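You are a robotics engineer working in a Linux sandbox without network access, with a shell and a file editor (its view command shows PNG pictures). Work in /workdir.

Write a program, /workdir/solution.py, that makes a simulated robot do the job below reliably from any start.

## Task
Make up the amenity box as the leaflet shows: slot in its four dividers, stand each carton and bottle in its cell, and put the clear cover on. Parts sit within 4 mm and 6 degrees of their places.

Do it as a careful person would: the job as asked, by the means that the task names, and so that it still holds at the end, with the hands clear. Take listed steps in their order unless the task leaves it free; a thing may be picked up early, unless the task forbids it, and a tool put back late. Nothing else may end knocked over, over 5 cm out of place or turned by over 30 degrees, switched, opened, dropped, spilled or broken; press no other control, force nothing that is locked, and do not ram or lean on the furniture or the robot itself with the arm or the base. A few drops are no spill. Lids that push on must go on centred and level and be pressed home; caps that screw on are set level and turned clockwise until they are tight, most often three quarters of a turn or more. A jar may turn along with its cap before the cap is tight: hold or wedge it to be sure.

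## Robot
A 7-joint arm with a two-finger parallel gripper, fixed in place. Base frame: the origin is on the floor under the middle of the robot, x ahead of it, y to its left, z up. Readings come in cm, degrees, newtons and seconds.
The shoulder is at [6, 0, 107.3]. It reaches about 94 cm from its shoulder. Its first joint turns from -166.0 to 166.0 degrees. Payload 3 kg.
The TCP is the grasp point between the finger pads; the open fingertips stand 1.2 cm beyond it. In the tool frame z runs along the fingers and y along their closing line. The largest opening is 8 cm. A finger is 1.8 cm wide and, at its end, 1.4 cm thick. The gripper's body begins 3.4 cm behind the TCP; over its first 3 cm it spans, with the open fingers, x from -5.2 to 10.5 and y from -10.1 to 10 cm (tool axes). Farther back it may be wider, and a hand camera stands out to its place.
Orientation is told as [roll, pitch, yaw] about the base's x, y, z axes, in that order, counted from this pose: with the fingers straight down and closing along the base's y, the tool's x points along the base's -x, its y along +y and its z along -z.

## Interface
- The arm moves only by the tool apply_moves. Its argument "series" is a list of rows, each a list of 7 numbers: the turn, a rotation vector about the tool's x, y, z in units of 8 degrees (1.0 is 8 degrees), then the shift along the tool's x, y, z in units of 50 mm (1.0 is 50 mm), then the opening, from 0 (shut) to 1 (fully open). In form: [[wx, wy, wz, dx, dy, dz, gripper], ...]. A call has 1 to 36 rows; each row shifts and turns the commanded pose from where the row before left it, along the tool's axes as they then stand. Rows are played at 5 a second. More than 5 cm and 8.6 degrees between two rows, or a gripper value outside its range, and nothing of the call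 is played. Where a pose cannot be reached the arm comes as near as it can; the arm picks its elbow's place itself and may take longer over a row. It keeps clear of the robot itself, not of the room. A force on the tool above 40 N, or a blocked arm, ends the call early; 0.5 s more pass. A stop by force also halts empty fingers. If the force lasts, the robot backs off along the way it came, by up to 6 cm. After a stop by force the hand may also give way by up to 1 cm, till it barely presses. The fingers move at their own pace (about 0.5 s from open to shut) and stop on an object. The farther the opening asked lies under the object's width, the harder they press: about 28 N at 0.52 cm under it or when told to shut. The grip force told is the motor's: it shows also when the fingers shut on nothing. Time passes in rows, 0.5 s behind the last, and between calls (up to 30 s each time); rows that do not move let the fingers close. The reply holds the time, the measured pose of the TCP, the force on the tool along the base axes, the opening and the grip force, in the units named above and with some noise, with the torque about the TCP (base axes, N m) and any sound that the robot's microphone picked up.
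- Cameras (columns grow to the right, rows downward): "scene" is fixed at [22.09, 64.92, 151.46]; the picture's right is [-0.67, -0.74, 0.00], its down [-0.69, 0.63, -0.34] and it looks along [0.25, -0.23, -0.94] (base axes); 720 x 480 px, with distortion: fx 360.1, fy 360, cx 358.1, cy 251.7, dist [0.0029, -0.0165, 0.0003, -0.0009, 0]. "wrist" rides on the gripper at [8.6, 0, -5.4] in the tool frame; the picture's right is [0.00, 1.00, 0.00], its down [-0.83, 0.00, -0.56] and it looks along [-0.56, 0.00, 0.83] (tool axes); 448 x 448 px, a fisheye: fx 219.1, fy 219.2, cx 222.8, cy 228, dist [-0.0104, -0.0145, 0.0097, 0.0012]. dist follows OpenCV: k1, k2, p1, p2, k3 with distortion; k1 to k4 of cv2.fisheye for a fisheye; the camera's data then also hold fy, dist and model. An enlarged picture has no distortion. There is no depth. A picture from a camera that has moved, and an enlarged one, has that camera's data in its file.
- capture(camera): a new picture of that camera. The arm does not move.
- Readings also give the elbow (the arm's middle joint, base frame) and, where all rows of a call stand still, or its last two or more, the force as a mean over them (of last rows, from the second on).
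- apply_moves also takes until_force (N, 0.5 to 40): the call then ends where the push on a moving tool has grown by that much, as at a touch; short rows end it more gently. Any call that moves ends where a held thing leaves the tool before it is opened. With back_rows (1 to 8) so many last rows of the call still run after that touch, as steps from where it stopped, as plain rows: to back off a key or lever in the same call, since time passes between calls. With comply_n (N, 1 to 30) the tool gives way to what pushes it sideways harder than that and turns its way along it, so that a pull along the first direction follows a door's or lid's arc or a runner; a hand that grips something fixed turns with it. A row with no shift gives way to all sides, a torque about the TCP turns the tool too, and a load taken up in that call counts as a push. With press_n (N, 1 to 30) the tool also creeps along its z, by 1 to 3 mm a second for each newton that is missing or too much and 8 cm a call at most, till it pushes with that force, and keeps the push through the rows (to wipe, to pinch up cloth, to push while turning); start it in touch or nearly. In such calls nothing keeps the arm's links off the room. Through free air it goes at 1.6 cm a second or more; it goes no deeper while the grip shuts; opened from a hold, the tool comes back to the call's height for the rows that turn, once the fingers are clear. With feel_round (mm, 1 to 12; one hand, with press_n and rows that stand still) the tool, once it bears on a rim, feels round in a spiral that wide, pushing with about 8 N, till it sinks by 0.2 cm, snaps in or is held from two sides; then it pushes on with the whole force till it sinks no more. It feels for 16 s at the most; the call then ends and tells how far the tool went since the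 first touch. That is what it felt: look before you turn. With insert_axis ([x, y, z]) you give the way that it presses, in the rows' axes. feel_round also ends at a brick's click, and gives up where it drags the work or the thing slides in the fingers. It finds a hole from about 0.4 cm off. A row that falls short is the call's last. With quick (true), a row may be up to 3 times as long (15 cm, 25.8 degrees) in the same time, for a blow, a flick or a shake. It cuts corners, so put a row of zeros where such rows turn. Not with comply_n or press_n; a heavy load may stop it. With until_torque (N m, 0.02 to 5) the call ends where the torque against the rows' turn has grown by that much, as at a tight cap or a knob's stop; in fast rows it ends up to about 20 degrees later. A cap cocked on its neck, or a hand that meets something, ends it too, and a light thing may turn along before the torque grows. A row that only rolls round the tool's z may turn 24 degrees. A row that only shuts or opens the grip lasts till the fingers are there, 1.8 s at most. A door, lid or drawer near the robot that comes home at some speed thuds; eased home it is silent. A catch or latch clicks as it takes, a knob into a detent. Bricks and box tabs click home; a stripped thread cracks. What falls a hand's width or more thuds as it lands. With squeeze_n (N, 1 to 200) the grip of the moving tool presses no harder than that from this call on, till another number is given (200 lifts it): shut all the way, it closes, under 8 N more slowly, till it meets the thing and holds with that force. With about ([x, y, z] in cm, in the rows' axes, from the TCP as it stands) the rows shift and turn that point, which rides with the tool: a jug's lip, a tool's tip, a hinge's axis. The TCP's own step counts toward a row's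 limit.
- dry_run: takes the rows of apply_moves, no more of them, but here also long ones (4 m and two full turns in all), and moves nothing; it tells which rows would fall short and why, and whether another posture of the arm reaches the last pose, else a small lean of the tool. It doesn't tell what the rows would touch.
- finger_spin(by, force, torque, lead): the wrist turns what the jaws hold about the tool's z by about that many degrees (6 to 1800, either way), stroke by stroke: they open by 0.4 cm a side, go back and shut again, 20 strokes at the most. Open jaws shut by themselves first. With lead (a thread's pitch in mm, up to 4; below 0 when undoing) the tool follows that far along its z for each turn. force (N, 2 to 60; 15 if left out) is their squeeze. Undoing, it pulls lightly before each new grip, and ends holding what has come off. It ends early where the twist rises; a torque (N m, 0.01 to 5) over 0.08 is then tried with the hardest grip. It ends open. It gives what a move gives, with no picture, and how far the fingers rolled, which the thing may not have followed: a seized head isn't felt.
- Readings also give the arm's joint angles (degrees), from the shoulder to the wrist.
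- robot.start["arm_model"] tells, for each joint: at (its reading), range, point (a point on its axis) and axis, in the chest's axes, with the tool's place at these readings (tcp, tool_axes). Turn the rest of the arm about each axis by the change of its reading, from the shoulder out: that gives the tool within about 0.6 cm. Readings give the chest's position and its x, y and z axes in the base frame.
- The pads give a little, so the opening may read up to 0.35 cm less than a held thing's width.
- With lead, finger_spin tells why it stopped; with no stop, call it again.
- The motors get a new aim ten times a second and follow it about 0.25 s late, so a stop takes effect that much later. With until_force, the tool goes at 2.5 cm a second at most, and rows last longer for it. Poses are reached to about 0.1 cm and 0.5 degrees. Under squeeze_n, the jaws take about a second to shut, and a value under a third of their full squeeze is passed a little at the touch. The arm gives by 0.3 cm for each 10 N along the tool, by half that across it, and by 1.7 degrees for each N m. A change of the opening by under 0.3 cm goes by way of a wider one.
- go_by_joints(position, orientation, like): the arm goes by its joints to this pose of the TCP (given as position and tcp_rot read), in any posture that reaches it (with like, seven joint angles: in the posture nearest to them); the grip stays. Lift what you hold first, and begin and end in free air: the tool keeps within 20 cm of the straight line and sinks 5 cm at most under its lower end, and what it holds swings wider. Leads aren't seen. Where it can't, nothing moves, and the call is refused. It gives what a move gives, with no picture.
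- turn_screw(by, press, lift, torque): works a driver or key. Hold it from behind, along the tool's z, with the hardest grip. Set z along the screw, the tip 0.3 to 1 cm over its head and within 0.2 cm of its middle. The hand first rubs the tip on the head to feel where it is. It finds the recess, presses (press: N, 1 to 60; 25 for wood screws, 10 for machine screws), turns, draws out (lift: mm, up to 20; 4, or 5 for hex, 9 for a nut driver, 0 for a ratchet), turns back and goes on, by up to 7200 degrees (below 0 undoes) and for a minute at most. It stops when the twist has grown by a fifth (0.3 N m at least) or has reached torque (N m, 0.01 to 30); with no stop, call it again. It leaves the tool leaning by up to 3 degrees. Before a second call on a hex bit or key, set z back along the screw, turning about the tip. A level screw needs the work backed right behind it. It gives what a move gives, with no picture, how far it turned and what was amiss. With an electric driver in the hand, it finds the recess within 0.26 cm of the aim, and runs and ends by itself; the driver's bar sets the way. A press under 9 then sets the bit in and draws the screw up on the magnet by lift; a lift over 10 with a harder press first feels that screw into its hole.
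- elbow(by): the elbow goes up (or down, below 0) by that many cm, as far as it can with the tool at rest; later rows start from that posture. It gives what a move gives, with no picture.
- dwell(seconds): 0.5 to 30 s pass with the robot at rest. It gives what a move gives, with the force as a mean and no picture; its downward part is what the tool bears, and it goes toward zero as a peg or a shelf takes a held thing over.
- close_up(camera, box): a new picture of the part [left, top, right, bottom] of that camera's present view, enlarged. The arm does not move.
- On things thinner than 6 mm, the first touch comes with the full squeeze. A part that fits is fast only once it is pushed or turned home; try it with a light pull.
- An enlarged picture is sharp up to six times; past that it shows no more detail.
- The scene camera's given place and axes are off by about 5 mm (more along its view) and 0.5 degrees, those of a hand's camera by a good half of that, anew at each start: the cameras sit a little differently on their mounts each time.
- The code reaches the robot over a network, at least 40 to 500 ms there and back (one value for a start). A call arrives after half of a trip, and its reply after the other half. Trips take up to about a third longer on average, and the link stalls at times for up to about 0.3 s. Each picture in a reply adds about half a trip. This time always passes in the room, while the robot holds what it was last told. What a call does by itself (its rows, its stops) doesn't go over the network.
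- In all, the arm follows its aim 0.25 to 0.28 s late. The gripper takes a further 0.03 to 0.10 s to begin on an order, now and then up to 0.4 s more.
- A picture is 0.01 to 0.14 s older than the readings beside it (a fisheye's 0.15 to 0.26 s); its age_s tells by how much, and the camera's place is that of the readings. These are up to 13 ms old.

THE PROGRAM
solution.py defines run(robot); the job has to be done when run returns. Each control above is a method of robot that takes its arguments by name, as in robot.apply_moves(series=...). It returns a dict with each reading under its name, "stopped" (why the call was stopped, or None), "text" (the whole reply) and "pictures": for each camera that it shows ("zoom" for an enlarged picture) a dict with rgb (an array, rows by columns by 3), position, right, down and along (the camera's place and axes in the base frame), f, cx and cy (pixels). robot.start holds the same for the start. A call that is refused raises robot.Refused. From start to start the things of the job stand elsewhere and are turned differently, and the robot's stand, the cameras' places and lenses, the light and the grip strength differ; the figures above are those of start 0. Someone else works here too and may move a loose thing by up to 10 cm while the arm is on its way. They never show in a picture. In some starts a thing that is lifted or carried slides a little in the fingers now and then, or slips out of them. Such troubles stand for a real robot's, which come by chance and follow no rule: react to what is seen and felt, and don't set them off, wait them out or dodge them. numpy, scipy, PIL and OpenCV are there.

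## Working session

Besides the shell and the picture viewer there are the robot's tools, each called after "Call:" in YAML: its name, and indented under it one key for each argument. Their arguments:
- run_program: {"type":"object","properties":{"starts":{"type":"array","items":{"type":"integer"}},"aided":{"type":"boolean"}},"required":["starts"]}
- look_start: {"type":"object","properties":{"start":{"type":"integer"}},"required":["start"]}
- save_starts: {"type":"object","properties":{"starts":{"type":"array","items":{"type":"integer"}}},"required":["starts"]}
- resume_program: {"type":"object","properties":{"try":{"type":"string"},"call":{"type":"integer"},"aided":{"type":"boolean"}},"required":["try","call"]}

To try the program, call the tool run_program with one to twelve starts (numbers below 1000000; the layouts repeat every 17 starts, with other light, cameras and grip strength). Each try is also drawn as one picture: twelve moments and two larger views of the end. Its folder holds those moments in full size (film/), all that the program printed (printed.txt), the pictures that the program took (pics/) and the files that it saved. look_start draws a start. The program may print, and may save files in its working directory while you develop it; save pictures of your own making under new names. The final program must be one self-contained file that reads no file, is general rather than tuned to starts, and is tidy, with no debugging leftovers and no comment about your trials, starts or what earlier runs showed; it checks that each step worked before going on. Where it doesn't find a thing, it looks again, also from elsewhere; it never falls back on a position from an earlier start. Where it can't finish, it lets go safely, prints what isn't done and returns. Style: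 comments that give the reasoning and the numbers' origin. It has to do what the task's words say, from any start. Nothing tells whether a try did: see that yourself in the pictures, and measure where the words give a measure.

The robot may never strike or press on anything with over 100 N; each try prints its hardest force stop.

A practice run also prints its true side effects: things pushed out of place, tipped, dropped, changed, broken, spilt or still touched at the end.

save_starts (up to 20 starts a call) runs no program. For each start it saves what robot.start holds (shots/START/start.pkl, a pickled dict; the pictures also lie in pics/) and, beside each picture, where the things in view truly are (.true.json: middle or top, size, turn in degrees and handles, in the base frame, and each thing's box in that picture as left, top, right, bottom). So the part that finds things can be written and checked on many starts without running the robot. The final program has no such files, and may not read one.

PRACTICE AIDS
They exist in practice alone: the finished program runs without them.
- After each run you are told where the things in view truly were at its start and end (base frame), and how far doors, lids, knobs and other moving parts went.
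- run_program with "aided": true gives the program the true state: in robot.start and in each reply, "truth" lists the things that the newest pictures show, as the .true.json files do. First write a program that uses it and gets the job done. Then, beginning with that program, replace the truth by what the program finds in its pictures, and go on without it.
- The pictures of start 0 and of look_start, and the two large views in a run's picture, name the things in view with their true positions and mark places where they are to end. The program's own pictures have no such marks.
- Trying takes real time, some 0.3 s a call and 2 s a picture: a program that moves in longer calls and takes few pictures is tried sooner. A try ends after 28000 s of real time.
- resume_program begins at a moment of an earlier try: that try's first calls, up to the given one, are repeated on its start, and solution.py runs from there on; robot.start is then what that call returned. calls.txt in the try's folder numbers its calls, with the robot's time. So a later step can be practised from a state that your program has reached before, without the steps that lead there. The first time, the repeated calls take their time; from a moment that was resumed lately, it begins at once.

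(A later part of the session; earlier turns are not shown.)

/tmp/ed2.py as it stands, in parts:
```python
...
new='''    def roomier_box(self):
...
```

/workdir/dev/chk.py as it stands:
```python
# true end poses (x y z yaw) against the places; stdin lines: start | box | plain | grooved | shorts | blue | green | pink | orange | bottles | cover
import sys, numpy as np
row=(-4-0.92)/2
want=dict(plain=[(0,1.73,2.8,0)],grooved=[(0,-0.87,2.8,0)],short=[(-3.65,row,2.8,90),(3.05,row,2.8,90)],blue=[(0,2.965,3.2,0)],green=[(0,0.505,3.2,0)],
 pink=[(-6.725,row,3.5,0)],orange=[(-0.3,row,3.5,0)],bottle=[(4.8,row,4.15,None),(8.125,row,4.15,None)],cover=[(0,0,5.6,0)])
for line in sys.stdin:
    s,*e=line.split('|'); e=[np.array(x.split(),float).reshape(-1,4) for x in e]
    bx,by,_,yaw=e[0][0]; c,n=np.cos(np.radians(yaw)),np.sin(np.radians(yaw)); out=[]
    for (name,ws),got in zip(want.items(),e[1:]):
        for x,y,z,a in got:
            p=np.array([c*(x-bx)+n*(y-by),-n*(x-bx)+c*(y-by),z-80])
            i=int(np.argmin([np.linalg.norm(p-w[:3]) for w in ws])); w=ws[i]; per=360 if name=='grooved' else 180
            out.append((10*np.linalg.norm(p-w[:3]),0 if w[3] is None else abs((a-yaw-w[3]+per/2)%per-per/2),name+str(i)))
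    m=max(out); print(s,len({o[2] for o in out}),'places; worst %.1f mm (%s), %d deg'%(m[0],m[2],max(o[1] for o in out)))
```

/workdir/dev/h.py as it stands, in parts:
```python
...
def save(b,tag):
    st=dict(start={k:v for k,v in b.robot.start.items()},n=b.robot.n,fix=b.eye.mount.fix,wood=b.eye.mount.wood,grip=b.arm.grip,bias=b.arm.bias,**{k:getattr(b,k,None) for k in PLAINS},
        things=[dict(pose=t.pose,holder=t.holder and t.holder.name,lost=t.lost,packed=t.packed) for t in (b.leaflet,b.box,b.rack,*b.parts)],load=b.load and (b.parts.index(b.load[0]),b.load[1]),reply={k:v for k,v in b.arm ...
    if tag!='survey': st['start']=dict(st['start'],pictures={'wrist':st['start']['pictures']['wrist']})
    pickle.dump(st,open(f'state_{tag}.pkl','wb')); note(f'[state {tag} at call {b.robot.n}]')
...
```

```bash
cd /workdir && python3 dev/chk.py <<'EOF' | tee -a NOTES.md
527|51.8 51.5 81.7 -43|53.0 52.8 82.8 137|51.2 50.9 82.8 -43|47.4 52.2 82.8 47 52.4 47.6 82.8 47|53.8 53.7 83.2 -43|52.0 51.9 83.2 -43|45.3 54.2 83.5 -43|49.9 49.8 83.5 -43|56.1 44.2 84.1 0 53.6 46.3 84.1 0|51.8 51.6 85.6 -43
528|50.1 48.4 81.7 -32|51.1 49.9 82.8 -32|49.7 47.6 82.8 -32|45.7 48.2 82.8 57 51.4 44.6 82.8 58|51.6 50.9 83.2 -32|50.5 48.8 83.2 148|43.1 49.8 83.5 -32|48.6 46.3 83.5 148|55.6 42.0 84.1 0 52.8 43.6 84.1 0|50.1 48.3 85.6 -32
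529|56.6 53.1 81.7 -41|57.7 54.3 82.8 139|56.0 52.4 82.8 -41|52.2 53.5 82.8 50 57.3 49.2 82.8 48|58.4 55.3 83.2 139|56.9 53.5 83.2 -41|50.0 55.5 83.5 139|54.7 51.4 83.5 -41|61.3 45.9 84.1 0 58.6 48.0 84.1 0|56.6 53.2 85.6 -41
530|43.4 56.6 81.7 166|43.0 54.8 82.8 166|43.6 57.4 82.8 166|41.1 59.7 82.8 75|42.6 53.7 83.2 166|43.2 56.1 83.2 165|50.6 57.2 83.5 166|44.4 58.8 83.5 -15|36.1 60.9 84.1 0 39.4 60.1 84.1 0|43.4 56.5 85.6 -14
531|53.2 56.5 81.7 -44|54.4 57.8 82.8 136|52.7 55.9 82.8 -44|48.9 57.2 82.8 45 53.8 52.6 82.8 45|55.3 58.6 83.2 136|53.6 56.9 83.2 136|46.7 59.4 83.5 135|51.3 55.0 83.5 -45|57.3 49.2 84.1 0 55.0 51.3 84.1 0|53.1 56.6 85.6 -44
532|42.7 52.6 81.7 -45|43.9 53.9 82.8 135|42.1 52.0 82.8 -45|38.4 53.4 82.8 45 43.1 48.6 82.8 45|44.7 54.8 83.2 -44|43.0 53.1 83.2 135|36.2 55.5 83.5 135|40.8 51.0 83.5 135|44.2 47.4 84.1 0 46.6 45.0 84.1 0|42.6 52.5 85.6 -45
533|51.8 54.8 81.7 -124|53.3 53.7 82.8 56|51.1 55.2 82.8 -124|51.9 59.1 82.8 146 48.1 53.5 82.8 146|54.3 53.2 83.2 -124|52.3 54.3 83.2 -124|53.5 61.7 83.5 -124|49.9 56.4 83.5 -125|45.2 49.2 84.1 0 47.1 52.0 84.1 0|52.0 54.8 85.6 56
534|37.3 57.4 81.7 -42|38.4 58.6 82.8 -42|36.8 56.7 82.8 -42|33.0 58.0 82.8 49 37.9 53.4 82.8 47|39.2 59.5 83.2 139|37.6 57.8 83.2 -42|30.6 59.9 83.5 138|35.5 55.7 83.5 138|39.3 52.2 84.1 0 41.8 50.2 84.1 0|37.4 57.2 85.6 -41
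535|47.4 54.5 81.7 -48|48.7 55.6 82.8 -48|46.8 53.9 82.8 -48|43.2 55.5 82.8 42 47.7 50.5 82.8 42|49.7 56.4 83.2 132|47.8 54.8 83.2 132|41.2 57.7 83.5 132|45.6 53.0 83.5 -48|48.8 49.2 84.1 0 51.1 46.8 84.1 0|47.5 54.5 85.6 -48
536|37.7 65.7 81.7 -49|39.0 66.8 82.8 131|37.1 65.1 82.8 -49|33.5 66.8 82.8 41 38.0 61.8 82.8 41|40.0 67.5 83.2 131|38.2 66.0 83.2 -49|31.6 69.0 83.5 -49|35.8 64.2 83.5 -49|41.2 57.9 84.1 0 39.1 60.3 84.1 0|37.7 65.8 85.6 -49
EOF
md5sum solution.py runs/059_start536/solution.py runs/058_start520/solution.py
python3 - <<'EOF'
import glob
from PIL import Image, ImageDraw
fs=sorted(glob.glob('/workdir/runs/059_start530/pics/*.png'))[50:54]
fs+=[sorted(glob.glob(f'/workdir/runs/059_start{s}/pics/*.png'))[-1] for s in (528,530,531,534)]
W=Image.new('RGB',(1200,600))
for i,f in enumerate(fs):
    im=Image.open(f).convert('RGB'); im.thumbnail((300,300)); ImageDraw.Draw(im).text((3,3),f[23:26]+' '+f.split('/')[-1],fill='yellow'); W.paste(im,(300*(i%4),300*(i//4)))
W.save('/tmp/end_059.png')
EOF
```

```text
527 11 places; worst 1.5 mm (green0), 0 deg
528 11 places; worst 1.9 mm (bottle0), 1 deg
529 11 places; worst 1.9 mm (bottle1), 1 deg
530 10 places; worst 1.8 mm (pink0), 1 deg
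531 11 places; worst 1.4 mm (cover0), 1 deg
532 11 places; worst 1.8 mm (bottle0), 1 deg
533 11 places; worst 2.5 mm (bottle1), 1 deg
534 11 places; worst 2.2 mm (cover0), 1 deg
535 11 places; worst 2.4 mm (orange0), 0 deg
536 11 places; worst 2.3 mm (pink0), 0 deg
c021823200360dc0056a8f0550ed3a18  solution.py
c021823200360dc0056a8f0550ed3a18  runs/059_start536/solution.py
c021823200360dc0056a8f0550ed3a18  runs/058_start520/solution.py
```

View /tmp/end_059.png

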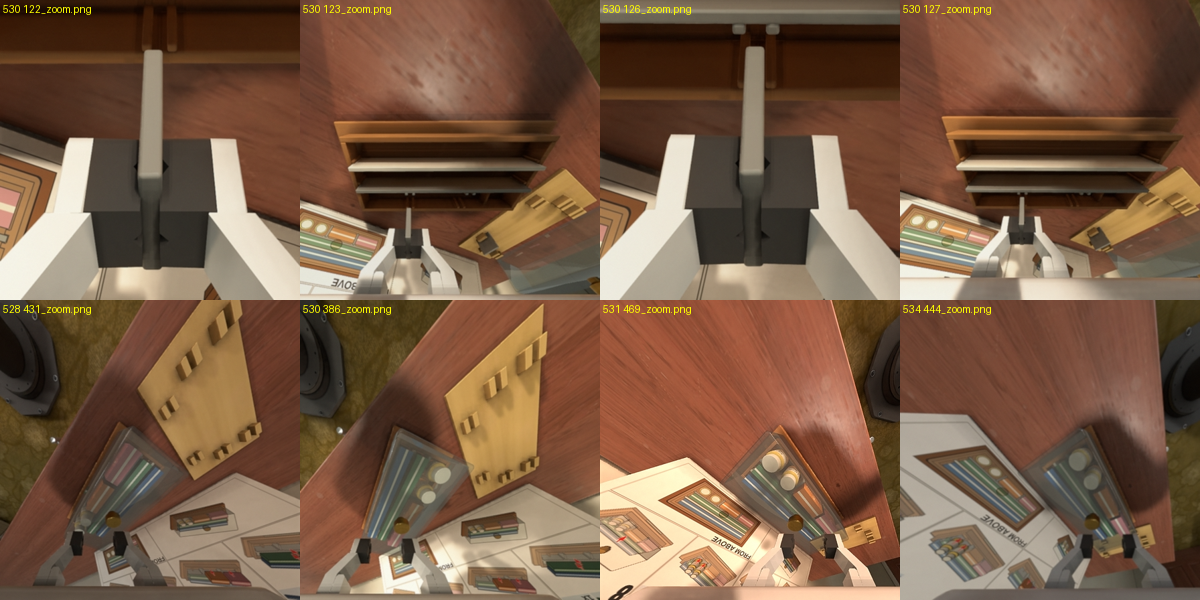

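```bash
cd /workdir && python3 - <<'EOF'
import glob
from PIL import Image
W=Image.new('RGB',(1200,300))
for i,f in enumerate(sorted(glob.glob('/workdir/runs/059_start530/pics/*.png'))[55:59]):
    im=Image.open(f).convert('RGB'); im.thumbnail((300,300)); W.paste(im,(300*i,0))
W.save('/tmp/div_530.png')
EOF
```

```text
(no output)
```

View /tmp/div_530.png

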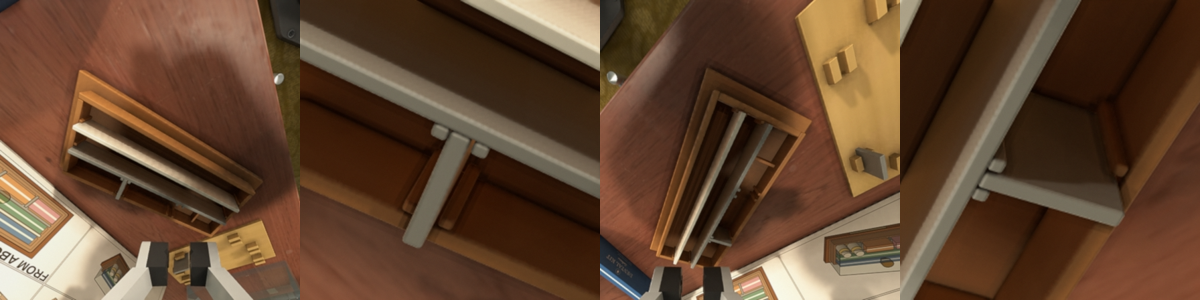

